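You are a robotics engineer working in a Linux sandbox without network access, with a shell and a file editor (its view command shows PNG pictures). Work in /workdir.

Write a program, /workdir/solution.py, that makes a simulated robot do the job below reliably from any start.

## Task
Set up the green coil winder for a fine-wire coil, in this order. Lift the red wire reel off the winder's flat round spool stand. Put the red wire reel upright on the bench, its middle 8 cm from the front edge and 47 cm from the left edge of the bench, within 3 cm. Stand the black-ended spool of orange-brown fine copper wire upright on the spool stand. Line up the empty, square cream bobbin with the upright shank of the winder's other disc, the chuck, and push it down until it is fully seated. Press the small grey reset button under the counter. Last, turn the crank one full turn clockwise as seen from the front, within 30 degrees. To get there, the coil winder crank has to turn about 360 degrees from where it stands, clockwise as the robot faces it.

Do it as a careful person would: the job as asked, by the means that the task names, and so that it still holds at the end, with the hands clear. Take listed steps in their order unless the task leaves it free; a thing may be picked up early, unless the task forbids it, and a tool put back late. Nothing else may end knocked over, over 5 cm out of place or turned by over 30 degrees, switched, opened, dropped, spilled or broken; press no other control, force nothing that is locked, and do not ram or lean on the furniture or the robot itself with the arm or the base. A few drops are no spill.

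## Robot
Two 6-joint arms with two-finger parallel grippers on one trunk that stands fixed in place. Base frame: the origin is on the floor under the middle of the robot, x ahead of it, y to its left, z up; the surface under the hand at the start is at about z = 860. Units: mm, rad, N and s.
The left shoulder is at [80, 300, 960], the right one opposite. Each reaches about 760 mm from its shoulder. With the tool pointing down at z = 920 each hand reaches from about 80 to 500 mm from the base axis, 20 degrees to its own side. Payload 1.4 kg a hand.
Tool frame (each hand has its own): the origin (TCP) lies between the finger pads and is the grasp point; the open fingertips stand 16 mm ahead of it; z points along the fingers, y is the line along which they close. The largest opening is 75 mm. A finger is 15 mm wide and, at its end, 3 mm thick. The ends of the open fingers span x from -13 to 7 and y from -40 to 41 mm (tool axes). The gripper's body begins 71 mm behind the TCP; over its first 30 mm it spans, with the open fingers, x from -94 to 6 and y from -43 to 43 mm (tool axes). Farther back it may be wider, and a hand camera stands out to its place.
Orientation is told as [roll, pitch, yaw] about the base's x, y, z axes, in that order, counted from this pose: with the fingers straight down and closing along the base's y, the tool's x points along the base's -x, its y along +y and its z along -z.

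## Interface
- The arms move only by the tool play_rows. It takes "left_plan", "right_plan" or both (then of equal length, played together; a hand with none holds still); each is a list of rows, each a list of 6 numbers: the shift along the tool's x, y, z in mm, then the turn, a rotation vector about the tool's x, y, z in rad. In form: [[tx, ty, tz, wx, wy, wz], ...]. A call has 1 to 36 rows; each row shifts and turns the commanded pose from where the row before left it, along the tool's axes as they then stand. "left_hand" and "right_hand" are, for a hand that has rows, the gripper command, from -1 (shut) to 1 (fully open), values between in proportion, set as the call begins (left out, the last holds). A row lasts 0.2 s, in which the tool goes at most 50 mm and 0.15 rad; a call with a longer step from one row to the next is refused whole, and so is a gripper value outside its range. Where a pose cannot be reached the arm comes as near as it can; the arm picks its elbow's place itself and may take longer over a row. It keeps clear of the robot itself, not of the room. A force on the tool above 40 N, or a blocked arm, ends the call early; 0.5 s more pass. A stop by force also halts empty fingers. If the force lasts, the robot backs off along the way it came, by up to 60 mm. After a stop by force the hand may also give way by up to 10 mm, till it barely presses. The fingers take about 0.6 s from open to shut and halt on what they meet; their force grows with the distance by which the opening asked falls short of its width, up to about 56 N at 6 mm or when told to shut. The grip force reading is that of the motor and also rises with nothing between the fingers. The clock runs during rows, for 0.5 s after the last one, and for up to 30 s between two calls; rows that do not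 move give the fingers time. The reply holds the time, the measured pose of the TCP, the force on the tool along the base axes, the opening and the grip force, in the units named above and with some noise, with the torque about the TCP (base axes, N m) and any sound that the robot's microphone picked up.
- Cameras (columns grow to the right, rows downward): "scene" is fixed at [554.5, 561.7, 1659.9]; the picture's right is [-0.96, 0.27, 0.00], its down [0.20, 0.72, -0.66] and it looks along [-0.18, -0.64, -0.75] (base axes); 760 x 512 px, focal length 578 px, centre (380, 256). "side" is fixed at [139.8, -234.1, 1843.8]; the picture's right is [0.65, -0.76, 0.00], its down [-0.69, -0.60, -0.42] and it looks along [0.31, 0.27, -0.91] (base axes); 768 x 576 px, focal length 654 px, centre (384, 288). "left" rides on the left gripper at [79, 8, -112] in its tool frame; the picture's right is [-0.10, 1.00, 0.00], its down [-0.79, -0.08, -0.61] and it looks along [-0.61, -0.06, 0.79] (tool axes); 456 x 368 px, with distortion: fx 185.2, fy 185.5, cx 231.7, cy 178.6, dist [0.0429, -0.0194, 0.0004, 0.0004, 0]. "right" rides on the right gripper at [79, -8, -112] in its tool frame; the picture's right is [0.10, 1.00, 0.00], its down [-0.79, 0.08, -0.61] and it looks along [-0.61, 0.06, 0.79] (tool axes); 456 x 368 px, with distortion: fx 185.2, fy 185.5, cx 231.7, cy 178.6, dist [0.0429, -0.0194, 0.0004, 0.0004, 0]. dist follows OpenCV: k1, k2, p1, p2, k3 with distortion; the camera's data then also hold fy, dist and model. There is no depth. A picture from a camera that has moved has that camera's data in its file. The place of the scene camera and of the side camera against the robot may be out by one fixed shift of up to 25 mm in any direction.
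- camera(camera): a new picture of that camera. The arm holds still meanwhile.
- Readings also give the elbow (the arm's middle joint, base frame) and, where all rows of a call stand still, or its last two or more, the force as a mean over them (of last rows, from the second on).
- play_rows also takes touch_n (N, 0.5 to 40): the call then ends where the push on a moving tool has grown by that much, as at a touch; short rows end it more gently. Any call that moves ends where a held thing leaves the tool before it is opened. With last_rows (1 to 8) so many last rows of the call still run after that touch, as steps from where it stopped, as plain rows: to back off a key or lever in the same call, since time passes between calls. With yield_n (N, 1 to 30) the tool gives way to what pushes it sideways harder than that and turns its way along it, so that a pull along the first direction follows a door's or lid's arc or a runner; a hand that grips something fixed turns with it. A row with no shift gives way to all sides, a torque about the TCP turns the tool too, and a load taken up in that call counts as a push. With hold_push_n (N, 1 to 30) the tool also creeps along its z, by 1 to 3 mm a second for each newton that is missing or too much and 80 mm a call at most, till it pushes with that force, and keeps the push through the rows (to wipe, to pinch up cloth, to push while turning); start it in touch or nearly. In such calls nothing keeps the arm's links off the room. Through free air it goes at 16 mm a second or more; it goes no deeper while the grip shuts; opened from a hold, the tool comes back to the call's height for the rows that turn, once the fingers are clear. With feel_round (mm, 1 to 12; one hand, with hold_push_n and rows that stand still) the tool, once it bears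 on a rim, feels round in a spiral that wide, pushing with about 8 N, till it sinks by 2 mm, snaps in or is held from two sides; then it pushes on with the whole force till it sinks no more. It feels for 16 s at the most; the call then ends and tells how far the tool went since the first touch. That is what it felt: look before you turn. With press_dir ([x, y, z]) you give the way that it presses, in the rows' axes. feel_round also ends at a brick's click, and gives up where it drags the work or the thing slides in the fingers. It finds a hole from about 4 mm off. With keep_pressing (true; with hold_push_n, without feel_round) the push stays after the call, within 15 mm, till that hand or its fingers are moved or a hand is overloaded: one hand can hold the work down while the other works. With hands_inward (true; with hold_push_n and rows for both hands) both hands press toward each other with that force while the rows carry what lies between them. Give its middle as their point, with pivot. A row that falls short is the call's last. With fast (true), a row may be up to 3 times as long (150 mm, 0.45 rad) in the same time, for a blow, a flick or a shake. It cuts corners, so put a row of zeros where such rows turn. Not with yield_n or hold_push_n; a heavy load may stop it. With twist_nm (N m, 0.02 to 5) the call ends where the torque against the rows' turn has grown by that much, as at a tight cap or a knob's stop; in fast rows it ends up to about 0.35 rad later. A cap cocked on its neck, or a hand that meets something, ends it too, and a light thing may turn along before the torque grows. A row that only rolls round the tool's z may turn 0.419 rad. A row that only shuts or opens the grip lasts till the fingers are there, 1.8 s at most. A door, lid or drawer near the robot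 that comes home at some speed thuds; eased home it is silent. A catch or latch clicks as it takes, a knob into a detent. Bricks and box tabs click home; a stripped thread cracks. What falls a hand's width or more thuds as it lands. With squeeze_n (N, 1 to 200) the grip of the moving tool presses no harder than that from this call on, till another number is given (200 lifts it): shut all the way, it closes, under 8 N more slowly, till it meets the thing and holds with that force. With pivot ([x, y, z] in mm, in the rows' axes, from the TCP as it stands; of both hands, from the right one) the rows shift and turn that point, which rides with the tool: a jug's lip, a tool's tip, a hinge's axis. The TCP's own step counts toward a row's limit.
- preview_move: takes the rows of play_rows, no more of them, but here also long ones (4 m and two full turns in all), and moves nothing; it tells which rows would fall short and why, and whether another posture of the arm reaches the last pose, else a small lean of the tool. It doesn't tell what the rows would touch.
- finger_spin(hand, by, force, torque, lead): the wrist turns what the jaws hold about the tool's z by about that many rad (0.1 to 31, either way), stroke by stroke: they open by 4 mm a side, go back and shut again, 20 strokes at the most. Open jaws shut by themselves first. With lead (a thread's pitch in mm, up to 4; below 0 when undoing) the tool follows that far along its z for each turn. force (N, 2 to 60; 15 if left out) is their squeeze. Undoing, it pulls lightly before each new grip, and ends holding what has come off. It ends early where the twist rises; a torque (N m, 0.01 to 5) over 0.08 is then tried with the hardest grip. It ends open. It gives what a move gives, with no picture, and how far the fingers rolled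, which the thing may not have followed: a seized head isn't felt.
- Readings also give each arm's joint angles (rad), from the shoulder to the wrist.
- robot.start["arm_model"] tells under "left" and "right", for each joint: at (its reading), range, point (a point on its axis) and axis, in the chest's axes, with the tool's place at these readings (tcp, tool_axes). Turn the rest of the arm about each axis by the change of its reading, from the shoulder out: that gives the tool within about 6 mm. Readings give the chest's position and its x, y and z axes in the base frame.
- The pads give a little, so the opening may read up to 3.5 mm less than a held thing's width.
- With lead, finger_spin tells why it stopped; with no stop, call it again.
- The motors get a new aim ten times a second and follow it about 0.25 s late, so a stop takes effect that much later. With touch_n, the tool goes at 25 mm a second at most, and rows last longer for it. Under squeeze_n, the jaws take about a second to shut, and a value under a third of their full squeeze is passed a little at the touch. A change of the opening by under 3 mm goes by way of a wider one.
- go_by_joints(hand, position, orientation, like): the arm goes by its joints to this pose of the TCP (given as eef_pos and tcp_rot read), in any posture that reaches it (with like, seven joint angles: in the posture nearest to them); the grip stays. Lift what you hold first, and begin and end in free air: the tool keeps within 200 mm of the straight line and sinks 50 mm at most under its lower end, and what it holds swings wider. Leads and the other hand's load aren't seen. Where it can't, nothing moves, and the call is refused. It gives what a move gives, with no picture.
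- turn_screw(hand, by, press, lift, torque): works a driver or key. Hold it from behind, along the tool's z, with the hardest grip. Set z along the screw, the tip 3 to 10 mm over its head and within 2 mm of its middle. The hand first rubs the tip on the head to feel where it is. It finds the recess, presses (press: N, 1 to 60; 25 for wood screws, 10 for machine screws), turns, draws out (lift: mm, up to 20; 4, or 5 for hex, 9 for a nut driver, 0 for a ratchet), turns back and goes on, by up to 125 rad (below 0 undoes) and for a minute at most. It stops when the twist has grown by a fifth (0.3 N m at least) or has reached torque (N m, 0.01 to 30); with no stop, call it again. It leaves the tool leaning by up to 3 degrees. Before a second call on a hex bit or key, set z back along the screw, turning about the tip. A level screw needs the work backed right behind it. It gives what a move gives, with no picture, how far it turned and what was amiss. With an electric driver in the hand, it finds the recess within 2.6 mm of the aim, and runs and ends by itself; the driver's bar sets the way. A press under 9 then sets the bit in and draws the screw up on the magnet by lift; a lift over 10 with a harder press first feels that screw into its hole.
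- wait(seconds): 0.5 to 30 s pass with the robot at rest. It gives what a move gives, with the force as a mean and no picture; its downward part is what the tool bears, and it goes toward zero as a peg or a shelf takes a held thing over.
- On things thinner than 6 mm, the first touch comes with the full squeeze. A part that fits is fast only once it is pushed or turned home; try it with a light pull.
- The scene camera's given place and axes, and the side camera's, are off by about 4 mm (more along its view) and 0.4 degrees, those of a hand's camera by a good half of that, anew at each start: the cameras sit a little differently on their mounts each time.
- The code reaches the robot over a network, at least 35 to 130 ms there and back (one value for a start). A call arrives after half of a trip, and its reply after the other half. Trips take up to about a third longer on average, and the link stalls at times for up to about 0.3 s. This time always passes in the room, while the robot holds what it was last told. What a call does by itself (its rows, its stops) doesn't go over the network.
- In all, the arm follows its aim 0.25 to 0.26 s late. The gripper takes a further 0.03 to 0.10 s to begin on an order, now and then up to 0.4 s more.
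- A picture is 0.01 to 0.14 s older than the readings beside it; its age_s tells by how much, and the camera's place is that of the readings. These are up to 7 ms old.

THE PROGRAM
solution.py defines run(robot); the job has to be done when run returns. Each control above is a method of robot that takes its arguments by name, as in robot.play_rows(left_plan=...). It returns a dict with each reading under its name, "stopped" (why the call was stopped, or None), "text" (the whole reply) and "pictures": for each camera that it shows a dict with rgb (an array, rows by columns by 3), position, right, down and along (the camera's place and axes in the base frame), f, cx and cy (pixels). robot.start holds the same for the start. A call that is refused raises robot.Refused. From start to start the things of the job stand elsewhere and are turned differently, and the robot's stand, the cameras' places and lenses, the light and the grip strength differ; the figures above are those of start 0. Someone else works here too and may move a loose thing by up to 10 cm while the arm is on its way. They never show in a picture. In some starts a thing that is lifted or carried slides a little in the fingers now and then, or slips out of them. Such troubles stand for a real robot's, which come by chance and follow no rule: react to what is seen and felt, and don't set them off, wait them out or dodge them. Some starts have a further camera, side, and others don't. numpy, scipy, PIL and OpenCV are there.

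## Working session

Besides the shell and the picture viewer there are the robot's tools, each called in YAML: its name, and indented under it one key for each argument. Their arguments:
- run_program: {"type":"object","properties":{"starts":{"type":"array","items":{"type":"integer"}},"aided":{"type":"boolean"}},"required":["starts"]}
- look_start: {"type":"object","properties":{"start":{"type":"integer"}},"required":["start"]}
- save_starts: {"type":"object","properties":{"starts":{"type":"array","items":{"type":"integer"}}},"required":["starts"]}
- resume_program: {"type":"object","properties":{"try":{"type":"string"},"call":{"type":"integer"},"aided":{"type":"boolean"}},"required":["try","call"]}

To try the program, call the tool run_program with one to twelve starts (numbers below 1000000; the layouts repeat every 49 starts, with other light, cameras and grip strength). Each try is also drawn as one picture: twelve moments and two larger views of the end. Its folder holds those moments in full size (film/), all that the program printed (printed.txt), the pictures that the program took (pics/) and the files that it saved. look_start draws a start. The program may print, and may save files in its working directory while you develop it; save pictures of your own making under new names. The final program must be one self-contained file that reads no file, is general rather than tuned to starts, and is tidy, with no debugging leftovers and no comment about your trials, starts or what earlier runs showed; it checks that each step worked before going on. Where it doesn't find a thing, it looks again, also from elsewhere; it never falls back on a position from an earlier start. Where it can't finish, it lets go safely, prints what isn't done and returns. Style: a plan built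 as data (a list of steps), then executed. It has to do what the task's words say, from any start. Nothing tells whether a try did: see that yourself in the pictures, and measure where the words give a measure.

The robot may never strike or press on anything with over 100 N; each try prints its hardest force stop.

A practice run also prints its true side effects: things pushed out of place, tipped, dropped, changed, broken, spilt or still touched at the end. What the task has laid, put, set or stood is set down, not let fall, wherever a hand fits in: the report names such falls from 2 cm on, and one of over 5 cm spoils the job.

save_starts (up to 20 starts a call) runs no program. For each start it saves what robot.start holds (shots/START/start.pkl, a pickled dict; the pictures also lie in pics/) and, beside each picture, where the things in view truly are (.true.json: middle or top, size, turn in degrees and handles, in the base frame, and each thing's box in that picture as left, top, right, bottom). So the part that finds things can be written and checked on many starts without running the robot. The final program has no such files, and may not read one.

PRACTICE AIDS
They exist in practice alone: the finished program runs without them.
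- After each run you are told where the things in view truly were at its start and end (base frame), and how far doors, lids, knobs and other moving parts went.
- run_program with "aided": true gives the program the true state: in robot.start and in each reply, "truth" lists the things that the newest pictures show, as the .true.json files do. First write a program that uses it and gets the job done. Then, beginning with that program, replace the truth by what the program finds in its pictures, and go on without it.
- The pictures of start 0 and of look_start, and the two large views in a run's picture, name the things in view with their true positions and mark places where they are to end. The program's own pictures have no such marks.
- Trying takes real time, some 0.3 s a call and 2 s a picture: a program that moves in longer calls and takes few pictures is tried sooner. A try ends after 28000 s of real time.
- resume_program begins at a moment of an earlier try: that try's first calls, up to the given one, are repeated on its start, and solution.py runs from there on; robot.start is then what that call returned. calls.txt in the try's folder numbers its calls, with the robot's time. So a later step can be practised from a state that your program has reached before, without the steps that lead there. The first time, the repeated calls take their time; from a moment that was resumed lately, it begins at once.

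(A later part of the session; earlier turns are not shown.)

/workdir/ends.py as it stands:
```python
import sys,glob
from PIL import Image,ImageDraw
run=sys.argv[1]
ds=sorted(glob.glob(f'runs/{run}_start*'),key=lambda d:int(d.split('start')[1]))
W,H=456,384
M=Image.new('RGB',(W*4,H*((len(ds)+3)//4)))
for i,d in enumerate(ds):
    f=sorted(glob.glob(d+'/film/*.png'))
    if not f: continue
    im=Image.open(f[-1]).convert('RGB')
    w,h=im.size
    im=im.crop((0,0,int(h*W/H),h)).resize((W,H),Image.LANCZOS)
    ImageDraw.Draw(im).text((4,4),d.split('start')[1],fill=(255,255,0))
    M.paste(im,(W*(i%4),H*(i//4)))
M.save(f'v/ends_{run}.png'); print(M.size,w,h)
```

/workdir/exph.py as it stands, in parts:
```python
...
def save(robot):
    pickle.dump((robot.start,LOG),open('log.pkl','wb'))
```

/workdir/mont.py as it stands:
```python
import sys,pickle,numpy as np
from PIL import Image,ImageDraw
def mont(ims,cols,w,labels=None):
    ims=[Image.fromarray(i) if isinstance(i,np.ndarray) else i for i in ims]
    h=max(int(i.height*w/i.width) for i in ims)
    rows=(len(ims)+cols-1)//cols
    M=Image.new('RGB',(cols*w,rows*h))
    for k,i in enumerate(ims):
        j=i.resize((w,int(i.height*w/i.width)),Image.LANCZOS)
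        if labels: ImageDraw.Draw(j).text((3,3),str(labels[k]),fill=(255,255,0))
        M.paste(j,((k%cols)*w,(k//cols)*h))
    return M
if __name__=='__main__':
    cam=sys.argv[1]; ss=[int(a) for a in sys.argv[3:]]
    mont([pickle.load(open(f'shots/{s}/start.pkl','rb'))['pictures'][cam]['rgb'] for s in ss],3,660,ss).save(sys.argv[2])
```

run_program:
  starts: [244,253,254,255,256,257,258,259,260,261,262,263]

```text
start 244: the program ran to its end; ended at 264 s after 142 calls; force stops 0; side effects: none; picture: runs/041_start244/film.png
truly, at the start (base frame, mm): insulated wire reel middle [598.0, -56.0, 1001.0], turned 44.0 degrees; fine copper wire spool middle [426.0, 230.0, 885.0], turned -154.0 degrees; winder spool stand top [610.0, -55.0, 984.0], turned -90.0 degrees; coil bobbin middle [593.0, 238.0, 882.0], turned -3.0 degrees; winder chuck top [590.0, 80.0, 987.0], turned -90.0 degrees; coil winder reset button middle [507.0, 85.0, 898.0], slid to -0.0 (shut 0.0, open 3.0); coil winder crank middle [475.0, -40.0, 899.0], turned to -0.0 degrees (shut 0.0, open 360.0); new field coil middle [490.0, -331.0, 876.0], turned -90.0 degrees; varnish brush middle [590.0, -441.0, 867.0], turned -170.0 degrees; varnish tin middle [650.0, -331.0, 890.0], turned -90.0 degrees; winding bench left drawer middle [584.0, -200.0, 743.0], slid to 0.0 (shut 0.0, open 386.0); coil winder spindle middle [590.0, 80.0, 986.0], turned to 0.0 degrees (shut 0.0, open 360.0)
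truly, at the end (base frame, mm): insulated wire reel middle [456.0, -171.0, 877.0], turned 51.0 degrees; fine copper wire spool middle [606.0, -57.0, 1009.0], turned -177.0 degrees; winder spool stand top [610.0, -55.0, 984.0], turned -90.0 degrees; coil bobbin middle [592.0, 79.0, 1009.0], turned 9.0 degrees; winder chuck top [590.0, 80.0, 987.0], turned -83.0 degrees; coil winder reset button middle [507.0, 85.0, 898.0], slid to -0.0 (shut 0.0, open 3.0); coil winder crank middle [475.0, -39.0, 899.0], turned to 360.9 degrees (shut 0.0, open 360.0); new field coil middle [490.0, -331.0, 876.0], turned -90.0 degrees; varnish brush middle [590.0, -441.0, 867.0], turned -170.0 degrees; coil winder spindle middle [590.0, 80.0, 986.0], turned to 2887.3 degrees (shut 0.0, open 360.0); varnish tin middle [650.0, -331.0, 890.0], turned -90.0 degrees
truly, parts that move: coil winder reset button slides from 0 (shut) to 3 (open) mm: -0 at the start, -0 to 3 on the way, -0 at the end; coil winder crank turns from 0 (shut) to 360 (open) degrees: -0 at the start, -0.2 to 360.9 on the way, 360.9 at the end; winding bench left drawer slides from 0 (shut) to 386 (open) mm: 0 at the start, 0 to 0 on the way, 0 at the end; coil winder spindle turns from 0 (shut) to 360 (open) degrees: 0 at the start, -1.7 to 2887.3 on the way, 2887.3 at the end
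The winder is set up.

start 253: the program ran to its end; ended at 315 s after 161 calls; force stops 0; side effects: none; picture: runs/041_start253/film.png
truly, at the start (base frame, mm): insulated wire reel middle [561.0, -10.0, 1001.0], turned 42.0 degrees; fine copper wire spool middle [447.0, 227.0, 885.0], turned -2.0 degrees; winder spool stand top [610.0, -5.0, 984.0], turned -90.0 degrees; coil bobbin middle [645.0, 313.0, 882.0], turned 9.0 degrees; winder chuck top [590.0, 130.0, 987.0], turned -90.0 degrees; coil winder reset button middle [507.0, 135.0, 898.0], slid to -0.0 (shut 0.0, open 3.0); coil winder crank middle [475.0, 10.0, 899.0], turned to -0.0 degrees (shut 0.0, open 360.0); new field coil middle [443.0, -320.0, 876.0], turned -90.0 degrees; varnish brush middle [543.0, -430.0, 867.0], turned -170.0 degrees; varnish tin middle [603.0, -320.0, 890.0], turned -90.0 degrees; coil winder spindle middle [590.0, 130.0, 986.0], turned to 0.0 degrees (shut 0.0, open 360.0); winding bench left drawer middle [584.0, -150.0, 743.0], slid to 0.0 (shut 0.0, open 386.0)
truly, at the end (base frame, mm): insulated wire reel middle [460.0, -120.0, 877.0], turned 71.0 degrees; fine copper wire spool middle [611.0, -5.0, 1009.0], turned -18.0 degrees; winder spool stand top [610.0, -5.0, 984.0], turned -90.0 degrees; coil bobbin middle [591.0, 129.0, 1009.0], turned -5.0 degrees; winder chuck top [590.0, 130.0, 987.0], turned -94.0 degrees; coil winder reset button middle [507.0, 135.0, 898.0], slid to -0.0 (shut 0.0, open 3.0); coil winder crank middle [475.0, 10.0, 899.0], turned to 359.5 degrees (shut 0.0, open 360.0); new field coil middle [443.0, -320.0, 876.0], turned -90.0 degrees; varnish brush middle [543.0, -430.0, 867.0], turned -170.0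 degrees; varnish tin middle [603.0, -320.0, 890.0], turned -90.0 degrees; coil winder spindle middle [590.0, 130.0, 986.0], turned to 2875.9 degrees (shut 0.0, open 360.0)
truly, parts that move: coil winder reset button slides from 0 (shut) to 3 (open) mm: -0 at the start, -0 to 3 on the way, -0 at the end; coil winder crank turns from 0 (shut) to 360 (open) degrees: -0 at the start, -0.4 to 359.5 on the way, 359.5 at the end; coil winder spindle turns from 0 (shut) to 360 (open) degrees: 0 at the start, -3.2 to 2875.9 on the way, 2875.9 at the end; winding bench left drawer slides from 0 (shut) to 386 (open) mm: 0 at the start, 0 to 0 on the way, 0 at the end
The winder is set up.

start 254: the program ran to its end; ended at 327 s after 160 calls; force stops 0; side effects: none; picture: runs/041_start254/film.png
truly, at the start (base frame, mm): insulated wire reel middle [608.0, -40.0, 1001.0], turned -127.0 degrees; fine copper wire spool middle [443.0, 75.0, 885.0], turned -41.0 degrees; winder spool stand top [610.0, -55.0, 984.0], turned -90.0 degrees; coil bobbin middle [503.0, 185.0, 882.0], turned 88.0 degrees; winder chuck top [590.0, 80.0, 987.0], turned -90.0 degrees; coil winder reset button middle [507.0, 85.0, 898.0], slid to -0.0 (shut 0.0, open 3.0); coil winder crank middle [475.0, -40.0, 899.0], turned to -0.0 degrees (shut 0.0, open 360.0); varnish brush middle [555.0, -480.0, 867.0], turned -170.0 degrees; coil winder spindle middle [590.0, 80.0, 986.0], turned to 0.0 degrees (shut 0.0, open 360.0); varnish tin middle [615.0, -370.0, 890.0], turned -90.0 degrees; winding bench left drawer middle [584.0, -200.0, 743.0], slid to 0.0 (shut 0.0, open 386.0)
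truly, at the end (base frame, mm): insulated wire reel middle [461.0, -170.0, 877.0], turned -127.0 degrees; fine copper wire spool middle [606.0, -56.0, 1009.0], turned -53.0 degrees; winder spool stand top [610.0, -55.0, 984.0], turned -90.0 degrees; coil bobbin middle [591.0, 81.0, 1009.0], turned -117.0 degrees; winder chuck top [590.0, 80.0, 987.0], turned -29.0 degrees; coil winder reset button middle [507.0, 85.0, 898.0], slid to -0.0 (shut 0.0, open 3.0); coil winder crank middle [475.0, -35.0, 900.0], turned to 367.7 degrees (shut 0.0, open 360.0); new field coil middle [455.0, -370.0, 876.0], turned -90.0 degrees; varnish brush middle [555.0, -480.0, 867.0], turned -170.0 degrees; varnish tin middle [615.0, -370.0, 890.0], turned -90.0 degrees; coil winder spindle middle [590.0, 80.0, 986.0], turned to 2941.3 degrees (shut 0.0, open 360.0)
truly, parts that move: coil winder reset button slides from 0 (shut) to 3 (open) mm: -0 at the start, -0 to 3 on the way, -0 at the end; coil winder crank turns from 0 (shut) to 360 (open) degrees: -0 at the start, -0.3 to 367.7 on the way, 367.7 at the end; coil winder spindle turns from 0 (shut) to 360 (open) degrees: 0 at the start, -2.2 to 2941.3 on the way, 2941.3 at the end; winding bench left drawer slides from 0 (shut) to 386 (open) mm: 0 at the start, 0 to 0 on the way, 0 at the end
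The winder is set up.

start 255: the program ran to its end; ended at 270 s after 137 calls; force stops 0; side effects: none; picture: runs/041_start255/film.png
truly, at the start (base frame, mm): insulated wire reel middle [544.0, 31.0, 1000.0], turned -34.0 degrees; fine copper wire spool middle [424.0, 219.0, 885.0], turned 151.0 degrees; winder spool stand top [610.0, 45.0, 984.0], turned -90.0 degrees; coil bobbin middle [544.0, 358.0, 882.0], turned 37.0 degrees; winder chuck top [590.0, 180.0, 987.0], turned -90.0 degrees; coil winder reset button middle [507.0, 185.0, 898.0], slid to -0.0 (shut 0.0, open 3.0); coil winder crank middle [475.0, 60.0, 899.0], turned to -0.0 degrees (shut 0.0, open 360.0); new field coil middle [443.0, -270.0, 876.0], turned -90.0 degrees; varnish brush middle [543.0, -380.0, 867.0], turned -170.0 degrees; varnish tin middle [603.0, -270.0, 890.0], turned -90.0 degrees; coil winder spindle middle [590.0, 180.0, 986.0], turned to 0.0 degrees (shut 0.0, open 360.0); winding bench left drawer middle [584.0, -100.0, 743.0], slid to 0.0 (shut 0.0, open 386.0)
truly, at the end (base frame, mm): insulated wire reel middle [461.0, -70.0, 877.0], turned -41.0 degrees; fine copper wire spool middle [609.0, 45.0, 1009.0], turned 143.0 degrees; winder spool stand top [610.0, 45.0, 984.0], turned -90.0 degrees; coil bobbin middle [591.0, 178.0, 1009.0], turned 84.0 degrees; winder chuck top [590.0, 180.0, 987.0], turned -95.0 degrees; coil winder reset button middle [507.0, 185.0, 898.0], slid to -0.0 (shut 0.0, open 3.0); coil winder crank middle [475.0, 60.0, 899.0], turned to 359.4 degrees (shut 0.0, open 360.0); new field coil middle [443.0, -270.0, 876.0], turned -90.0 degrees; varnish brush middle [543.0, -380.0, 867.0], turned -170.0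 degrees; coil winder spindle middle [590.0, 180.0, 986.0], turned to 2875.0 degrees (shut 0.0, open 360.0); varnish tin middle [603.0, -270.0, 890.0], turned -90.0 degrees
truly, parts that move: coil winder reset button slides from 0 (shut) to 3 (open) mm: -0 at the start, -0 to 3 on the way, -0 at the end; coil winder crank turns from 0 (shut) to 360 (open) degrees: -0 at the start, -0.8 to 359.4 on the way, 359.4 at the end; coil winder spindle turns from 0 (shut) to 360 (open) degrees: 0 at the start, -6 to 2875 on the way, 2875 at the end; winding bench left drawer slides from 0 (shut) to 386 (open) mm: 0 at the start, 0 to 0 on the way, 0 at the end
The winder is set up.

start 256: the program ran to its end; ended at 279 s after 145 calls; force stops 0; side effects: none; picture: runs/041_start256/film.png
truly, at the start (base frame, mm): insulated wire reel middle [592.0, -156.0, 1001.0], turned -7.0 degrees; fine copper wire spool middle [453.0, 2.0, 885.0], turned 101.0 degrees; winder spool stand top [610.0, -155.0, 984.0], turned -90.0 degrees; coil bobbin middle [529.0, 166.0, 882.0], turned -50.0 degrees; winder chuck top [590.0, -20.0, 987.0], turned -90.0 degrees; coil winder reset button middle [507.0, -15.0, 898.0], slid to -0.0 (shut 0.0, open 3.0); coil winder crank middle [475.0, -140.0, 899.0], turned to -0.0 degrees (shut 0.0, open 360.0); new field coil middle [454.0, -470.0, 876.0], turned -90.0 degrees; winding bench left drawer middle [584.0, -300.0, 743.0], slid to 0.0 (shut 0.0, open 386.0); varnish tin middle [614.0, -470.0, 890.0], turned -90.0 degrees; varnish brush middle [554.0, -580.0, 867.0], turned -170.0 degrees; coil winder spindle middle [590.0, -20.0, 986.0], turned to 0.0 degrees (shut 0.0, open 360.0)
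truly, at the end (base frame, mm): insulated wire reel middle [457.0, -269.0, 877.0], turned -7.0 degrees; fine copper wire spool middle [607.0, -156.0, 1009.0], turned 93.0 degrees; winder spool stand top [610.0, -155.0, 984.0], turned -90.0 degrees; coil bobbin middle [591.0, -19.0, 1009.0], turned -71.0 degrees; winder chuck top [590.0, -20.0, 987.0], turned -73.0 degrees; coil winder reset button middle [507.0, -15.0, 898.0], slid to -0.0 (shut 0.0, open 3.0); coil winder crank middle [475.0, -139.0, 899.0], turned to 362.1 degrees (shut 0.0, open 360.0); new field coil middle [454.0, -470.0, 876.0], turned -90.0 degrees; varnish tin middle [614.0, -470.0, 890.0], turned -90.0 degrees; varnish brush middle [554.0, -580.0, 867.0], turned -170.0 degrees; blue component cabinet valves drawer middle [157.0, 753.0, 1021.0], slid to -0.0 (shut 0.0, open 125.0); blue component cabinet motors six volt drawer middle [157.0, 753.0, 1096.0], slid to -0.0 (shut 0.0, open 125.0); winding bench left drawer middle [584.0, -300.0, 743.0], slid to 0.0 (shut 0.0, open 386.0); blue component cabinet tuners drawer middle [157.0, 753.0, 1171.0], slid to 0.0 (shut 0.0, open 125.0); coil winder spindle middle [590.0, -20.0, 986.0], turned to 2897.0 degrees (shut 0.0, open 360.0)
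truly, parts that move: coil winder reset button slides from 0 (shut) to 3 (open) mm: -0 at the start, -0 to 3 on the way, -0 at the end; coil winder crank turns from 0 (shut) to 360 (open) degrees: -0 at the start, -0.1 to 362.1 on the way, 362.1 at the end; winding bench left drawer slides from 0 (shut) to 386 (open) mm: 0 at the start, 0 to 0 on the way, 0 at the end; coil winder spindle turns from 0 (shut) to 360 (open) degrees: 0 at the start, -1.1 to 2897 on the way, 2897 at the end; blue component cabinet valves drawer slides from 0 (shut) to 125 (open) mm: -0 at the start, -0 to -0 on the way, -0 at the end; blue component cabinet motors six volt drawer slides from 0 (shut) to 125 (open) mm: -0 at the start, -0 to -0 on the way, -0 at the end; blue component cabinet tuners drawer slides from 0 (shut) to 125 (open) mm: 0 at the start, 0 to 0 on the way, 0 at the end
The winder is set up.

start 257: the program ran to its end; ended at 262 s after 144 calls; force stops 0; side effects: none; picture: runs/041_start257/film.png
truly, at the start (base frame, mm): insulated wire reel middle [610.0, -124.0, 1001.0], turned -158.0 degrees; fine copper wire spool middle [448.0, 92.0, 885.0], turned 103.0 degrees; winder spool stand top [610.0, -105.0, 984.0], turned -90.0 degrees; coil bobbin middle [549.0, 182.0, 882.0], turned -174.0 degrees; winder chuck top [590.0, 30.0, 987.0], turned -90.0 degrees; coil winder reset button middle [507.0, 35.0, 898.0], slid to -0.0 (shut 0.0, open 3.0); coil winder crank middle [475.0, -90.0, 899.0], turned to -0.0 degrees (shut 0.0, open 360.0); new field coil middle [490.0, -369.0, 876.0], turned -90.0 degrees; winding bench left drawer middle [584.0, -250.0, 743.0], slid to 0.0 (shut 0.0, open 386.0); varnish brush middle [590.0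, -479.0, 867.0], turned -170.0 degrees; varnish tin middle [650.0, -369.0, 890.0], turned -90.0 degrees; coil winder spindle middle [590.0, 30.0, 986.0], turned to 0.0 degrees (shut 0.0, open 360.0)
truly, at the end (base frame, mm): insulated wire reel middle [454.0, -218.0, 877.0], turned -165.0 degrees; winding bench top [710.0, -750.0, 860.0], turned -90.0 degrees; fine copper wire spool middle [611.0, -105.0, 1009.0], turned 85.0 degrees; winder spool stand top [610.0, -105.0, 984.0], turned -90.0 degrees; coil bobbin middle [592.0, 30.0, 1009.0], turned -153.0 degrees; winder chuck top [590.0, 30.0, 987.0], turned -63.0 degrees; coil winder reset button middle [507.0, 35.0, 898.0], slid to -0.0 (shut 0.0, open 3.0); coil winder crank middle [475.0, -88.0, 899.0], turned to 363.4 degrees (shut 0.0, open 360.0); new field coil middle [490.0, -369.0, 876.0], turned -90.0 degrees; varnish brush middle [590.0, -479.0, 867.0], turned -170.0 degrees; varnish tin middle [650.0, -369.0, 890.0], turned -90.0 degrees
truly, parts that move: coil winder reset button slides from 0 (shut) to 3 (open) mm: -0 at the start, -0 to 3 on the way, -0 at the end; coil winder crank turns from 0 (shut) to 360 (open) degrees: -0 at the start, -0 to 363.4 on the way, 363.4 at the end; winding bench left drawer slides from 0 (shut) to 386 (open) mm: 0 at the start, 0 to 0 on the way, 0 at the end; coil winder spindle turns from 0 (shut) to 360 (open) degrees: 0 at the start, 0 to 2907.4 on the way, 2907.4 at the end
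The winder is set up.

start 258: the program ran to its end; ended at 312 s after 173 calls; force stops 0; side effects: none; picture: runs/041_start258/film.png
truly, at the start (base frame, mm): insulated wire reel middle [599.0, -50.0, 1001.0], turned 135.0 degrees; fine copper wire spool middle [410.0, 131.0, 885.0], turned -23.0 degrees; winder spool stand top [610.0, -55.0, 984.0], turned -90.0 degrees; coil bobbin middle [725.0, 269.0, 882.0], turned 172.0 degrees; winder chuck top [590.0, 80.0, 987.0], turned -90.0 degrees; coil winder reset button middle [507.0, 85.0, 898.0], slid to -0.0 (shut 0.0, open 3.0); coil winder crank middle [475.0, -40.0, 899.0], turned to -0.0 degrees (shut 0.0, open 360.0); new field coil middle [535.0, -370.0, 876.0], turned -90.0 degrees; winding bench left drawer middle [584.0, -200.0, 743.0], slid to 0.0 (shut 0.0, open 386.0); varnish brush middle [635.0, -480.0, 867.0], turned -170.0 degrees; varnish tin middle [695.0, -370.0, 890.0], turned -90.0 degrees; coil winder spindle middle [590.0, 80.0, 986.0], turned to 0.0 degrees (shut 0.0, open 360.0)
truly, at the end (base frame, mm): insulated wire reel middle [461.0, -167.0, 877.0], turned 155.0 degrees; fine copper wire spool middle [607.0, -56.0, 1009.0], turned -30.0 degrees; winder spool stand top [610.0, -55.0, 984.0], turned -90.0 degrees; coil bobbin middle [591.0, 81.0, 1009.0], turned -156.0 degrees; winder chuck top [590.0, 80.0, 987.0], turned -65.0 degrees; coil winder reset button middle [507.0, 85.0, 898.0], slid to -0.0 (shut 0.0, open 3.0); coil winder crank middle [475.0, -38.0, 899.0], turned to 363.1 degrees (shut 0.0, open 360.0); new field coil middle [535.0, -370.0, 876.0], turned -90.0 degrees; coil winder spindle middle [590.0, 80.0, 986.0], turned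 to 2904.8 degrees (shut 0.0, open 360.0); varnish brush middle [635.0, -480.0, 867.0], turned -170.0 degrees
truly, parts that move: coil winder reset button slides from 0 (shut) to 3 (open) mm: -0 at the start, -0 to 3 on the way, -0 at the end; coil winder crank turns from 0 (shut) to 360 (open) degrees: -0 at the start, -0.1 to 363.1 on the way, 363.1 at the end; winding bench left drawer slides from 0 (shut) to 386 (open) mm: 0 at the start, 0 to 0 on the way, 0 at the end; coil winder spindle turns from 0 (shut) to 360 (open) degrees: 0 at the start, -1.1 to 2904.8 on the way, 2904.8 at the end
Trouble: the right arm was stopped: stopped in row 12 (right hand): the held thing left the tool; the commanded pose is now the measured one.
The winder is set up.

start 259: the program ran to its end; ended at 264 s after 141 calls; force stops 0; side effects: none; picture: runs/041_start259/film.png
truly, at the start (base frame, mm): insulated wire reel middle [569.0, -58.0, 1001.0], turned -10.0 degrees; fine copper wire spool middle [456.0, 260.0, 885.0], turned 14.0 degrees; winder spool stand top [610.0, -55.0, 984.0], turned -90.0 degrees; coil bobbin middle [422.0, 167.0, 882.0], turned -20.0 degrees; winder chuck top [590.0, 80.0, 987.0], turned -90.0 degrees; coil winder reset button middle [507.0, 85.0, 898.0], slid to -0.0 (shut 0.0, open 3.0); coil winder crank middle [475.0, -40.0, 899.0], turned to -0.0 degrees (shut 0.0, open 360.0); new field coil middle [446.0, -370.0, 876.0], turned -90.0 degrees; varnish brush middle [546.0, -480.0, 867.0], turned -170.0 degrees; varnish tin middle [606.0, -370.0, 890.0], turned -90.0 degrees; winding bench left drawer middle [584.0, -200.0, 743.0], slid to 0.0 (shut 0.0, open 386.0); coil winder spindle middle [590.0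, 80.0, 986.0], turned to 0.0 degrees (shut 0.0, open 360.0)
truly, at the end (base frame, mm): insulated wire reel middle [455.0, -170.0, 877.0], turned 20.0 degrees; fine copper wire spool middle [610.0, -57.0, 1009.0], turned 14.0 degrees; winder spool stand top [610.0, -55.0, 984.0], turned -90.0 degrees; coil bobbin middle [592.0, 79.0, 1009.0], turned 5.0 degrees; winder chuck top [590.0, 80.0, 987.0], turned -85.0 degrees; coil winder reset button middle [507.0, 85.0, 898.0], slid to -0.0 (shut 0.0, open 3.0); coil winder crank middle [475.0, -40.0, 899.0], turned to 360.7 degrees (shut 0.0, open 360.0); new field coil middle [446.0, -370.0, 876.0], turned -90.0 degrees; varnish brush middle [546.0, -480.0, 867.0], turned -170.0 degrees; varnish tin middle [606.0, -370.0, 890.0], turned -90.0 degrees; coil winder spindle middle [590.0, 80.0, 986.0], turned to 2885.2 degrees (shut 0.0, open 360.0)
truly, parts that move: coil winder reset button slides from 0 (shut) to 3 (open) mm: -0 at the start, -0 to 3 on the way, -0 at the end; coil winder crank turns from 0 (shut) to 360 (open) degrees: -0 at the start, -0.1 to 360.7 on the way, 360.7 at the end; winding bench left drawer slides from 0 (shut) to 386 (open) mm: 0 at the start, 0 to 0 on the way, 0 at the end; coil winder spindle turns from 0 (shut) to 360 (open) degrees: 0 at the start, -0.7 to 2885.2 on the way, 2885.2 at the end
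The winder is set up.

start 260: the program ran to its end; ended at 262 s after 149 calls; force stops 0; side effects: none; picture: runs/041_start260/film.png
truly, at the start (base frame, mm): insulated wire reel middle [598.0, -164.0, 1001.0], turned 113.0 degrees; fine copper wire spool middle [459.0, 92.0, 885.0], turned -166.0 degrees; winder spool stand top [610.0, -155.0, 984.0], turned -90.0 degrees; coil bobbin middle [698.0, 151.0, 882.0], turned 160.0 degrees; winder chuck top [590.0, -20.0, 987.0], turned -90.0 degrees; coil winder reset button middle [507.0, -15.0, 898.0], slid to -0.0 (shut 0.0, open 3.0); coil winder crank middle [475.0, -140.0, 899.0], turned to -0.0 degrees (shut 0.0, open 360.0); new field coil middle [528.0, -470.0, 876.0], turned -90.0 degrees; winding bench left drawer middle [584.0, -300.0, 743.0], slid to 0.0 (shut 0.0, open 386.0); varnish tin middle [688.0, -470.0, 890.0], turned -90.0 degrees; coil winder spindle middle [590.0, -20.0, 986.0], turned to 0.0 degrees (shut 0.0, open 360.0); varnish brush middle [628.0, -580.0, 867.0], turned -170.0 degrees
truly, at the end (base frame, mm): insulated wire reel middle [457.0, -268.0, 877.0], turned 109.0 degrees; fine copper wire spool middle [609.0, -156.0, 1009.0], turned 178.0 degrees; winder spool stand top [610.0, -155.0, 984.0], turned -90.0 degrees; coil bobbin middle [592.0, -21.0, 1009.0], turned -177.0 degrees; winder chuck top [590.0, -20.0, 987.0], turned -86.0 degrees; coil winder reset button middle [507.0, -15.0, 898.0], slid to -0.0 (shut 0.0, open 3.0); coil winder crank middle [475.0, -140.0, 899.0], turned to 360.5 degrees (shut 0.0, open 360.0); new field coil middle [528.0, -470.0, 876.0], turned -90.0 degrees; winding bench left drawer middle [584.0,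 -300.0, 743.0], slid to 0.0 (shut 0.0, open 386.0); coil winder spindle middle [590.0, -20.0, 986.0], turned to 2884.1 degrees (shut 0.0, open 360.0)
truly, parts that move: coil winder reset button slides from 0 (shut) to 3 (open) mm: -0 at the start, -0 to 3 on the way, -0 at the end; coil winder crank turns from 0 (shut) to 360 (open) degrees: -0 at the start, -0.1 to 360.5 on the way, 360.5 at the end; winding bench left drawer slides from 0 (shut) to 386 (open) mm: 0 at the start, 0 to 0 on the way, 0 at the end; coil winder spindle turns from 0 (shut) to 360 (open) degrees: 0 at the start, -0.6 to 2884.1 on the way, 2884.1 at the end
The winder is set up.

start 261: the program ran to its end; ended at 302 s after 175 calls; force stops 0; side effects: none; picture: runs/041_start261/film.png
truly, at the start (base frame, mm): insulated wire reel middle [630.0, -59.0, 1001.0], turned 120.0 degrees; fine copper wire spool middle [434.0, 168.0, 885.0], turned 168.0 degrees; winder spool stand top [610.0, -55.0, 984.0], turned -90.0 degrees; coil bobbin middle [641.0, 232.0, 882.0], turned -130.0 degrees; winder chuck top [590.0, 80.0, 987.0], turned -90.0 degrees; coil winder reset button middle [507.0, 85.0, 898.0], slid to -0.0 (shut 0.0, open 3.0); coil winder crank middle [475.0, -40.0, 899.0], turned to -0.0 degrees (shut 0.0, open 360.0); new field coil middle [461.0, -370.0, 876.0], turned -90.0 degrees; varnish tin middle [621.0, -370.0, 890.0], turned -90.0 degrees; varnish brush middle [561.0, -480.0, 867.0], turned -170.0 degrees; winding bench left drawer middle [584.0, -200.0, 743.0], slid to 0.0 (shut 0.0, open 386.0); coil winder spindle middle [590.0, 80.0, 986.0], turned to 0.0 degrees (shut 0.0, open 360.0)
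truly, at the end (base frame, mm): insulated wire reel middle [452.0, -170.0, 877.0], turned 93.0 degrees; fine copper wire spool middle [611.0, -56.0, 1009.0], turned 161.0 degrees; winder spool stand top [610.0, -55.0, 984.0], turned -90.0 degrees; coil bobbin middle [592.0, 80.0, 1009.0], turned -71.0 degrees; winder chuck top [590.0, 80.0, 987.0], turned -71.0 degrees; coil winder reset button middle [507.0, 85.0, 898.0], slid to -0.0 (shut 0.0, open 3.0); coil winder crank middle [475.0, -39.0, 899.0], turned to 362.4 degrees (shut 0.0, open 360.0); new field coil middle [461.0, -370.0, 876.0], turned -90.0 degrees; varnish brush middle [561.0, -480.0, 867.0], turned -170.0 degrees; varnish tin middle [621.0, -370.0, 890.0], turned -90.0 degrees; coil winder spindle middle [590.0, 80.0, 986.0], turned to 2899.1 degrees (shut 0.0, open 360.0)
truly, parts that move: coil winder reset button slides from 0 (shut) to 3 (open) mm: -0 at the start, -0 to 3 on the way, -0 at the end; coil winder crank turns from 0 (shut) to 360 (open) degrees: -0 at the start, -0.1 to 362.4 on the way, 362.4 at the end; winding bench left drawer slides from 0 (shut) to 386 (open) mm: 0 at the start, 0 to 0 on the way, 0 at the end; coil winder spindle turns from 0 (shut) to 360 (open) degrees: 0 at the start, -1.2 to 2899.1 on the way, 2899.1 at the end
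Trouble: the right arm was stopped: stopped in row 8 (right hand): the held thing left the tool; the commanded pose is now the measured one.
The winder is set up.

start 262: the program ran to its end; ended at 270 s after 150 calls; force stops 0; side effects: none; picture: runs/041_start262/film.png
truly, at the start (base frame, mm): insulated wire reel middle [611.0, -36.0, 1001.0], turned 97.0 degrees; fine copper wire spool middle [427.0, 181.0, 885.0], turned 37.0 degrees; winder spool stand top [610.0, -55.0, 984.0], turned -90.0 degrees; coil bobbin middle [588.0, 219.0, 882.0], turned -61.0 degrees; winder chuck top [590.0, 80.0, 987.0], turned -90.0 degrees; coil winder reset button middle [507.0, 85.0, 898.0], slid to -0.0 (shut 0.0, open 3.0); coil winder crank middle [475.0, -40.0, 899.0], turned to -0.0 degrees (shut 0.0, open 360.0); new field coil middle [490.0, -331.0, 876.0], turned -90.0 degrees; varnish brush middle [590.0, -441.0, 867.0], turned -170.0 degrees; varnish tin middle [650.0, -331.0, 890.0], turned -90.0 degrees; winding bench left drawer middle [584.0, -200.0, 743.0], slid to 0.0 (shut 0.0, open 386.0); coil winder spindle middle [590.0, 80.0, 986.0], turned to 0.0 degrees (shut 0.0, open 360.0)
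truly, at the end (base frame, mm): insulated wire reel middle [459.0, -169.0, 877.0], turned 89.0 degrees; fine copper wire spool middle [610.0, -56.0, 1009.0], turned 30.0 degrees; winder spool stand top [610.0, -55.0, 984.0], turned -90.0 degrees; coil bobbin middle [591.0, 79.0, 1009.0], turned 2.0 degrees; winder chuck top [590.0, 80.0, 987.0], turned -91.0 degrees; coil winder reset button middle [507.0, 85.0, 898.0], slid to -0.0 (shut 0.0, open 3.0); coil winder crank middle [475.0, -40.0, 899.0], turned to 359.9 degrees (shut 0.0, open 360.0); new field coil middle [490.0, -331.0, 876.0], turned -90.0 degrees; varnish brush middle [590.0, -441.0, 867.0], turned -170.0 degrees; varnish tin middle [650.0, -331.0, 890.0], turned -90.0 degrees; coil winder spindle middle [590.0, 80.0, 986.0], turned to 2879.5 degrees (shut 0.0, open 360.0)
truly, parts that move: coil winder reset button slides from 0 (shut) to 3 (open) mm: -0 at the start, -0 to 3 on the way, -0 at the end; coil winder crank turns from 0 (shut) to 360 (open) degrees: -0 at the start, -0.2 to 359.9 on the way, 359.9 at the end; winding bench left drawer slides from 0 (shut) to 386 (open) mm: 0 at the start, 0 to 0 on the way, 0 at the end; coil winder spindle turns from 0 (shut) to 360 (open) degrees: 0 at the start, -1.9 to 2879.5 on the way, 2879.5 at the end
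The winder is set up.

start 263: the program ran to its end; ended at 312 s after 176 calls; force stops 0; side effects: none; picture: runs/041_start263/film.png
truly, at the start (base frame, mm): insulated wire reel middle [591.0, -156.0, 1001.0], turned 174.0 degrees; fine copper wire spool middle [452.0, 66.0, 885.0], turned 146.0 degrees; winder spool stand top [610.0, -155.0, 984.0], turned -90.0 degrees; coil bobbin middle [680.0, 178.0, 882.0], turned -3.0 degrees; winder chuck top [590.0, -20.0, 987.0], turned -90.0 degrees; coil winder reset button middle [507.0, -15.0, 898.0], slid to -0.0 (shut 0.0, open 3.0); coil winder crank middle [475.0, -140.0, 899.0], turned to -0.0 degrees (shut 0.0, open 360.0); new field coil middle [457.0, -470.0, 876.0], turned -90.0 degrees; winding bench left drawer middle [584.0, -300.0, 743.0], slid to 0.0 (shut 0.0, open 386.0); varnish tin middle [617.0, -470.0, 890.0], turned -90.0 degrees; varnish brush middle [557.0, -580.0, 867.0], turned -170.0 degrees; coil winder spindle middle [590.0, -20.0, 986.0], turned to 0.0 degrees (shut 0.0, open 360.0)
truly, at the end (base frame, mm): insulated wire reel middle [456.0, -271.0, 877.0], turned -180.0 degrees; fine copper wire spool middle [612.0, -155.0, 1009.0], turned 131.0 degrees; winder spool stand top [610.0, -155.0, 984.0], turned -90.0 degrees; coil bobbin middle [592.0, -21.0, 1009.0], turned 12.0 degrees; winder chuck top [590.0, -20.0, 987.0], turned -78.0 degrees; coil winder reset button middle [507.0, -15.0, 898.0], slid to -0.0 (shut 0.0, open 3.0); coil winder crank middle [475.0, -139.0, 899.0], turned to 361.5 degrees (shut 0.0, open 360.0); new field coil middle [457.0, -470.0, 876.0], turned -90.0 degrees; varnish tin middle [617.0, -470.0, 890.0], turned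 -90.0 degrees; varnish brush middle [557.0, -580.0, 867.0], turned -170.0 degrees; winding bench left drawer middle [584.0, -300.0, 743.0], slid to 0.0 (shut 0.0, open 386.0); coil winder spindle middle [590.0, -20.0, 986.0], turned to 2892.1 degrees (shut 0.0, open 360.0)
truly, parts that move: coil winder reset button slides from 0 (shut) to 3 (open) mm: -0 at the start, -0 to 3 on the way, -0 at the end; coil winder crank turns from 0 (shut) to 360 (open) degrees: -0 at the start, -0.1 to 361.5 on the way, 361.5 at the end; winding bench left drawer slides from 0 (shut) to 386 (open) mm: 0 at the start, 0 to 0 on the way, 0 at the end; coil winder spindle turns from 0 (shut) to 360 (open) degrees: 0 at the start, -0.9 to 2892.1 on the way, 2892.1 at the end
Trouble: the red wire reel slid in the fingers.
The winder is set up.
```

```bash
cd /workdir; python ends.py 041 && python - <<'E'
from mont import mont
from PIL import Image
import glob
ims=[];lab=[]
for s in(258,261):
    print([l for l in open(f'runs/041_start{s}/calls.txt') if 'go_by' in l])
    for f in sorted(glob.glob(f'runs/041_start{s}/film/*.png'))[1:6]:
        ims.append(Image.open(f).convert('RGB'));lab.append(f'{s} '+f.split('/')[-1])
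mont(ims,5,340,lab).save('v/a.png')
im=Image.open('v/ends_041.png');im.resize((1368,864),Image.LANCZOS).save('v/ends_041.png')
E
```

```text
(1824, 1152) 640 400
['28 47.9 s go_by_joints\n']
['30 48.6 s go_by_joints\n']
```

View /workdir/v/ends_041.png

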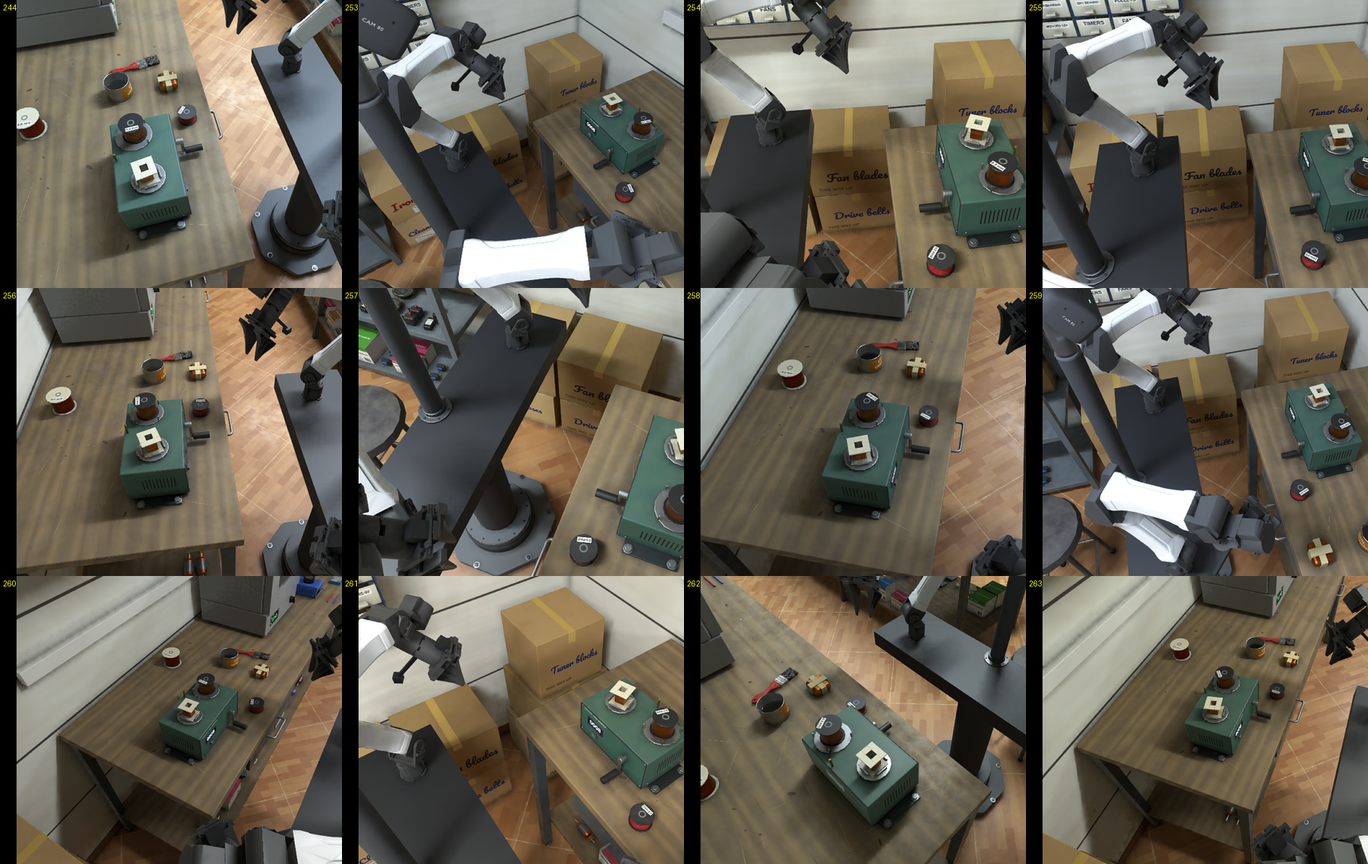

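View /workdir/v/a.png

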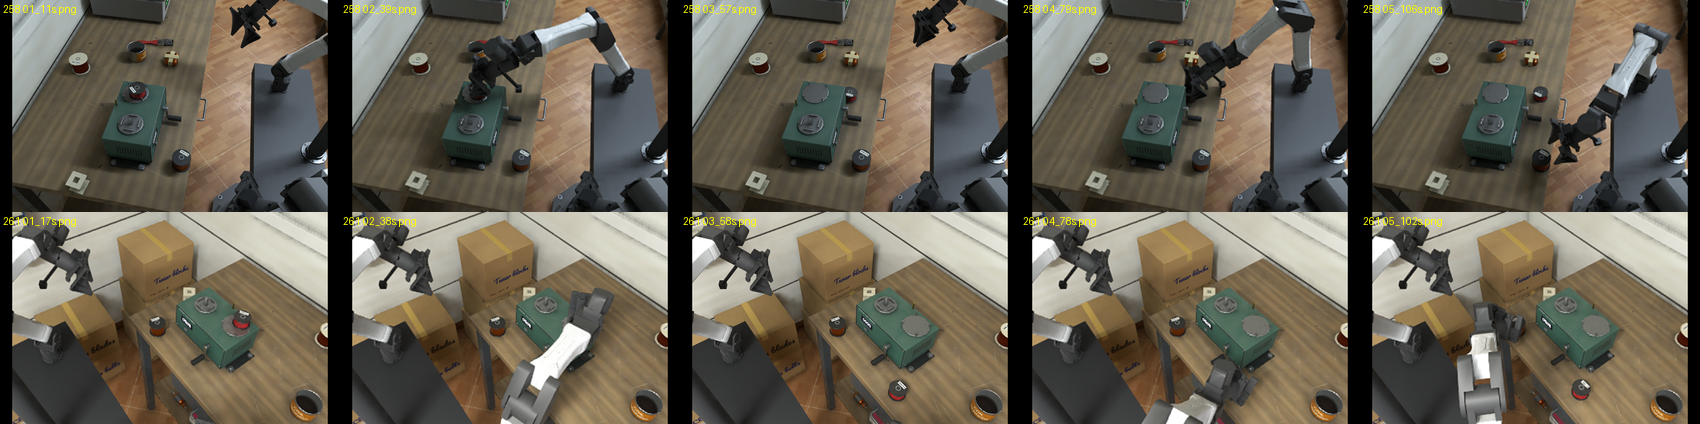

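```bash
cd /workdir && cat t69.py; python t69.py | cut -c1-170 | tail -40; grep -n -A12 "^def finger" src/*.py
```

```text
import glob,re,numpy as np
n=0
for f in sorted(glob.glob('runs/0[23]*/log.txt')):
    if int(f[5:8])<23: continue
    held=False;out=[]
    for l in open(f):
        if 'open_to 0 ' in l: held=True;k=0
        elif 'open_to' in l: held=False
        if 'held thing left' in l: out.append('OUT');held=False
        m=re.search(r'track (?:red wire |fine wire )?(\w+) sup ([\d.]+).*lean ([\d.]+) moved \[([^\]]*)\].*tilt (\d+)',l)
        if m and held:
            d=np.array(m.group(4).split(),float);k+=1;n+=k==1
            if np.linalg.norm(d)>4.5: out.append(f'{m.group(1)}#{k} {d.round().astype(int).tolist()} t{m.group(5)}'.replace(', ',','))
    if out: print(f[5:-8],*out)
print(n,'picks')
024_start112 reel#2 [-9,0,-1] t177 reel#5 [8,0,-2] t179 reel#1 [-6,-1,3] t179 OUT
024_start113 reel#1 [-7,0,-1] t2
024_start115 OUT bobbin#1 [6,2,-4] t20 bobbin#2 [5,0,-4] t16
025_start112 OUT OUT
025_start113 OUT
025_start118 bobbin#1 [4,-1,-1] t0
026_start123 spool#3 [-5,0,0] t1 spool#5 [5,0,0] t3
026_start127 spool#2 [-4,0,0] t0
026_start135 OUT
027_start138 reel#7 [6,0,3] t2 reel#8 [-6,0,-3] t0 reel#13 [6,0,3] t2
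027_start139 spool#4 [4,2,0] t3
027_start144 bobbin#1 [5,-7,-5] t20
027_start146 OUT
029_start134 OUT
029_start164 bobbin#1 [3,-4,1] t1
029_start175 spool#1 [-5,0,0] t0
029_start183 reel#1 [-3,0,-16] t1 OUT
030_start175 bobbin#1 [9,-6,2] t3
030_start183 OUT spool#2 [5,1,-1] t1
030_start188 reel#6 [6,2,4] t1
030_start189 OUT
030_start190 OUT OUT
031_start190 OUT bobbin#2 [7,2,-7] t20 bobbin#2 [-4,0,-4] t5 bobbin#3 [8,0,1] t3
032_start194 spool#6 [5,0,0] t2
032_start201 bobbin#2 [4,0,-6] t12
032_start203 bobbin#1 [8,4,-2] t22
035_start183 bobbin#1 [3,-7,5] t9
035_start194 bobbin#1 [4,-4,6] t11
035_start199 reel#4 [5,-1,3] t0 bobbin#1 [6,-3,6] t10
035_start219 bobbin#2 [0,2,-12] t131 bobbin#3 [-6,9,1] t131 bobbin#5 [11,0,-8] t122
036_start176 OUT OUT OUT
036_start179 bobbin#1 [5,0,0] t11
036_start199 spool#6 [4,0,3] t1 bobbin#1 [4,-3,0] t10
036_start219 OUT OUT
037_start112 spool#7 [4,-1,2] t1
037_start134 OUT
037_start176 spool#3 [-4,-2,0] t1
037_start183 bobbin#2 [3,-4,-2] t4
037_start211 OUT
326 picks
src/b_shapes.py:111:def finger(width, side):
src/b_shapes.py-112-    """The corners of one finger in the tool's frame."""
src/b_shapes.py-113-    corners = np.array([(7, 0, 16), (-9, 0, 15), (7, 3, 15), (-14, 0, 0), (7, 8, -10),
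src/b_shapes.py-114-                        (-42, 0, -36), (7, 22, -55), (7, 24, -70), (7, 0, -70), (-42, 0, -70)], float)
src/b_shapes.py-115-    return (corners + [0, width / 2, 0]) * [1, side, 1]
src/b_shapes.py-116-
src/b_shapes.py-117-
src/b_shapes.py-118-class Wire:
src/b_shapes.py-119-    """An outline given as chains of corners, for what is always seen from one place."""
src/b_shapes.py-120-
src/b_shapes.py-121-    hues = np.zeros(1)
src/b_shapes.py-122-
src/b_shapes.py-123-    def __init__(self, *chains):
```

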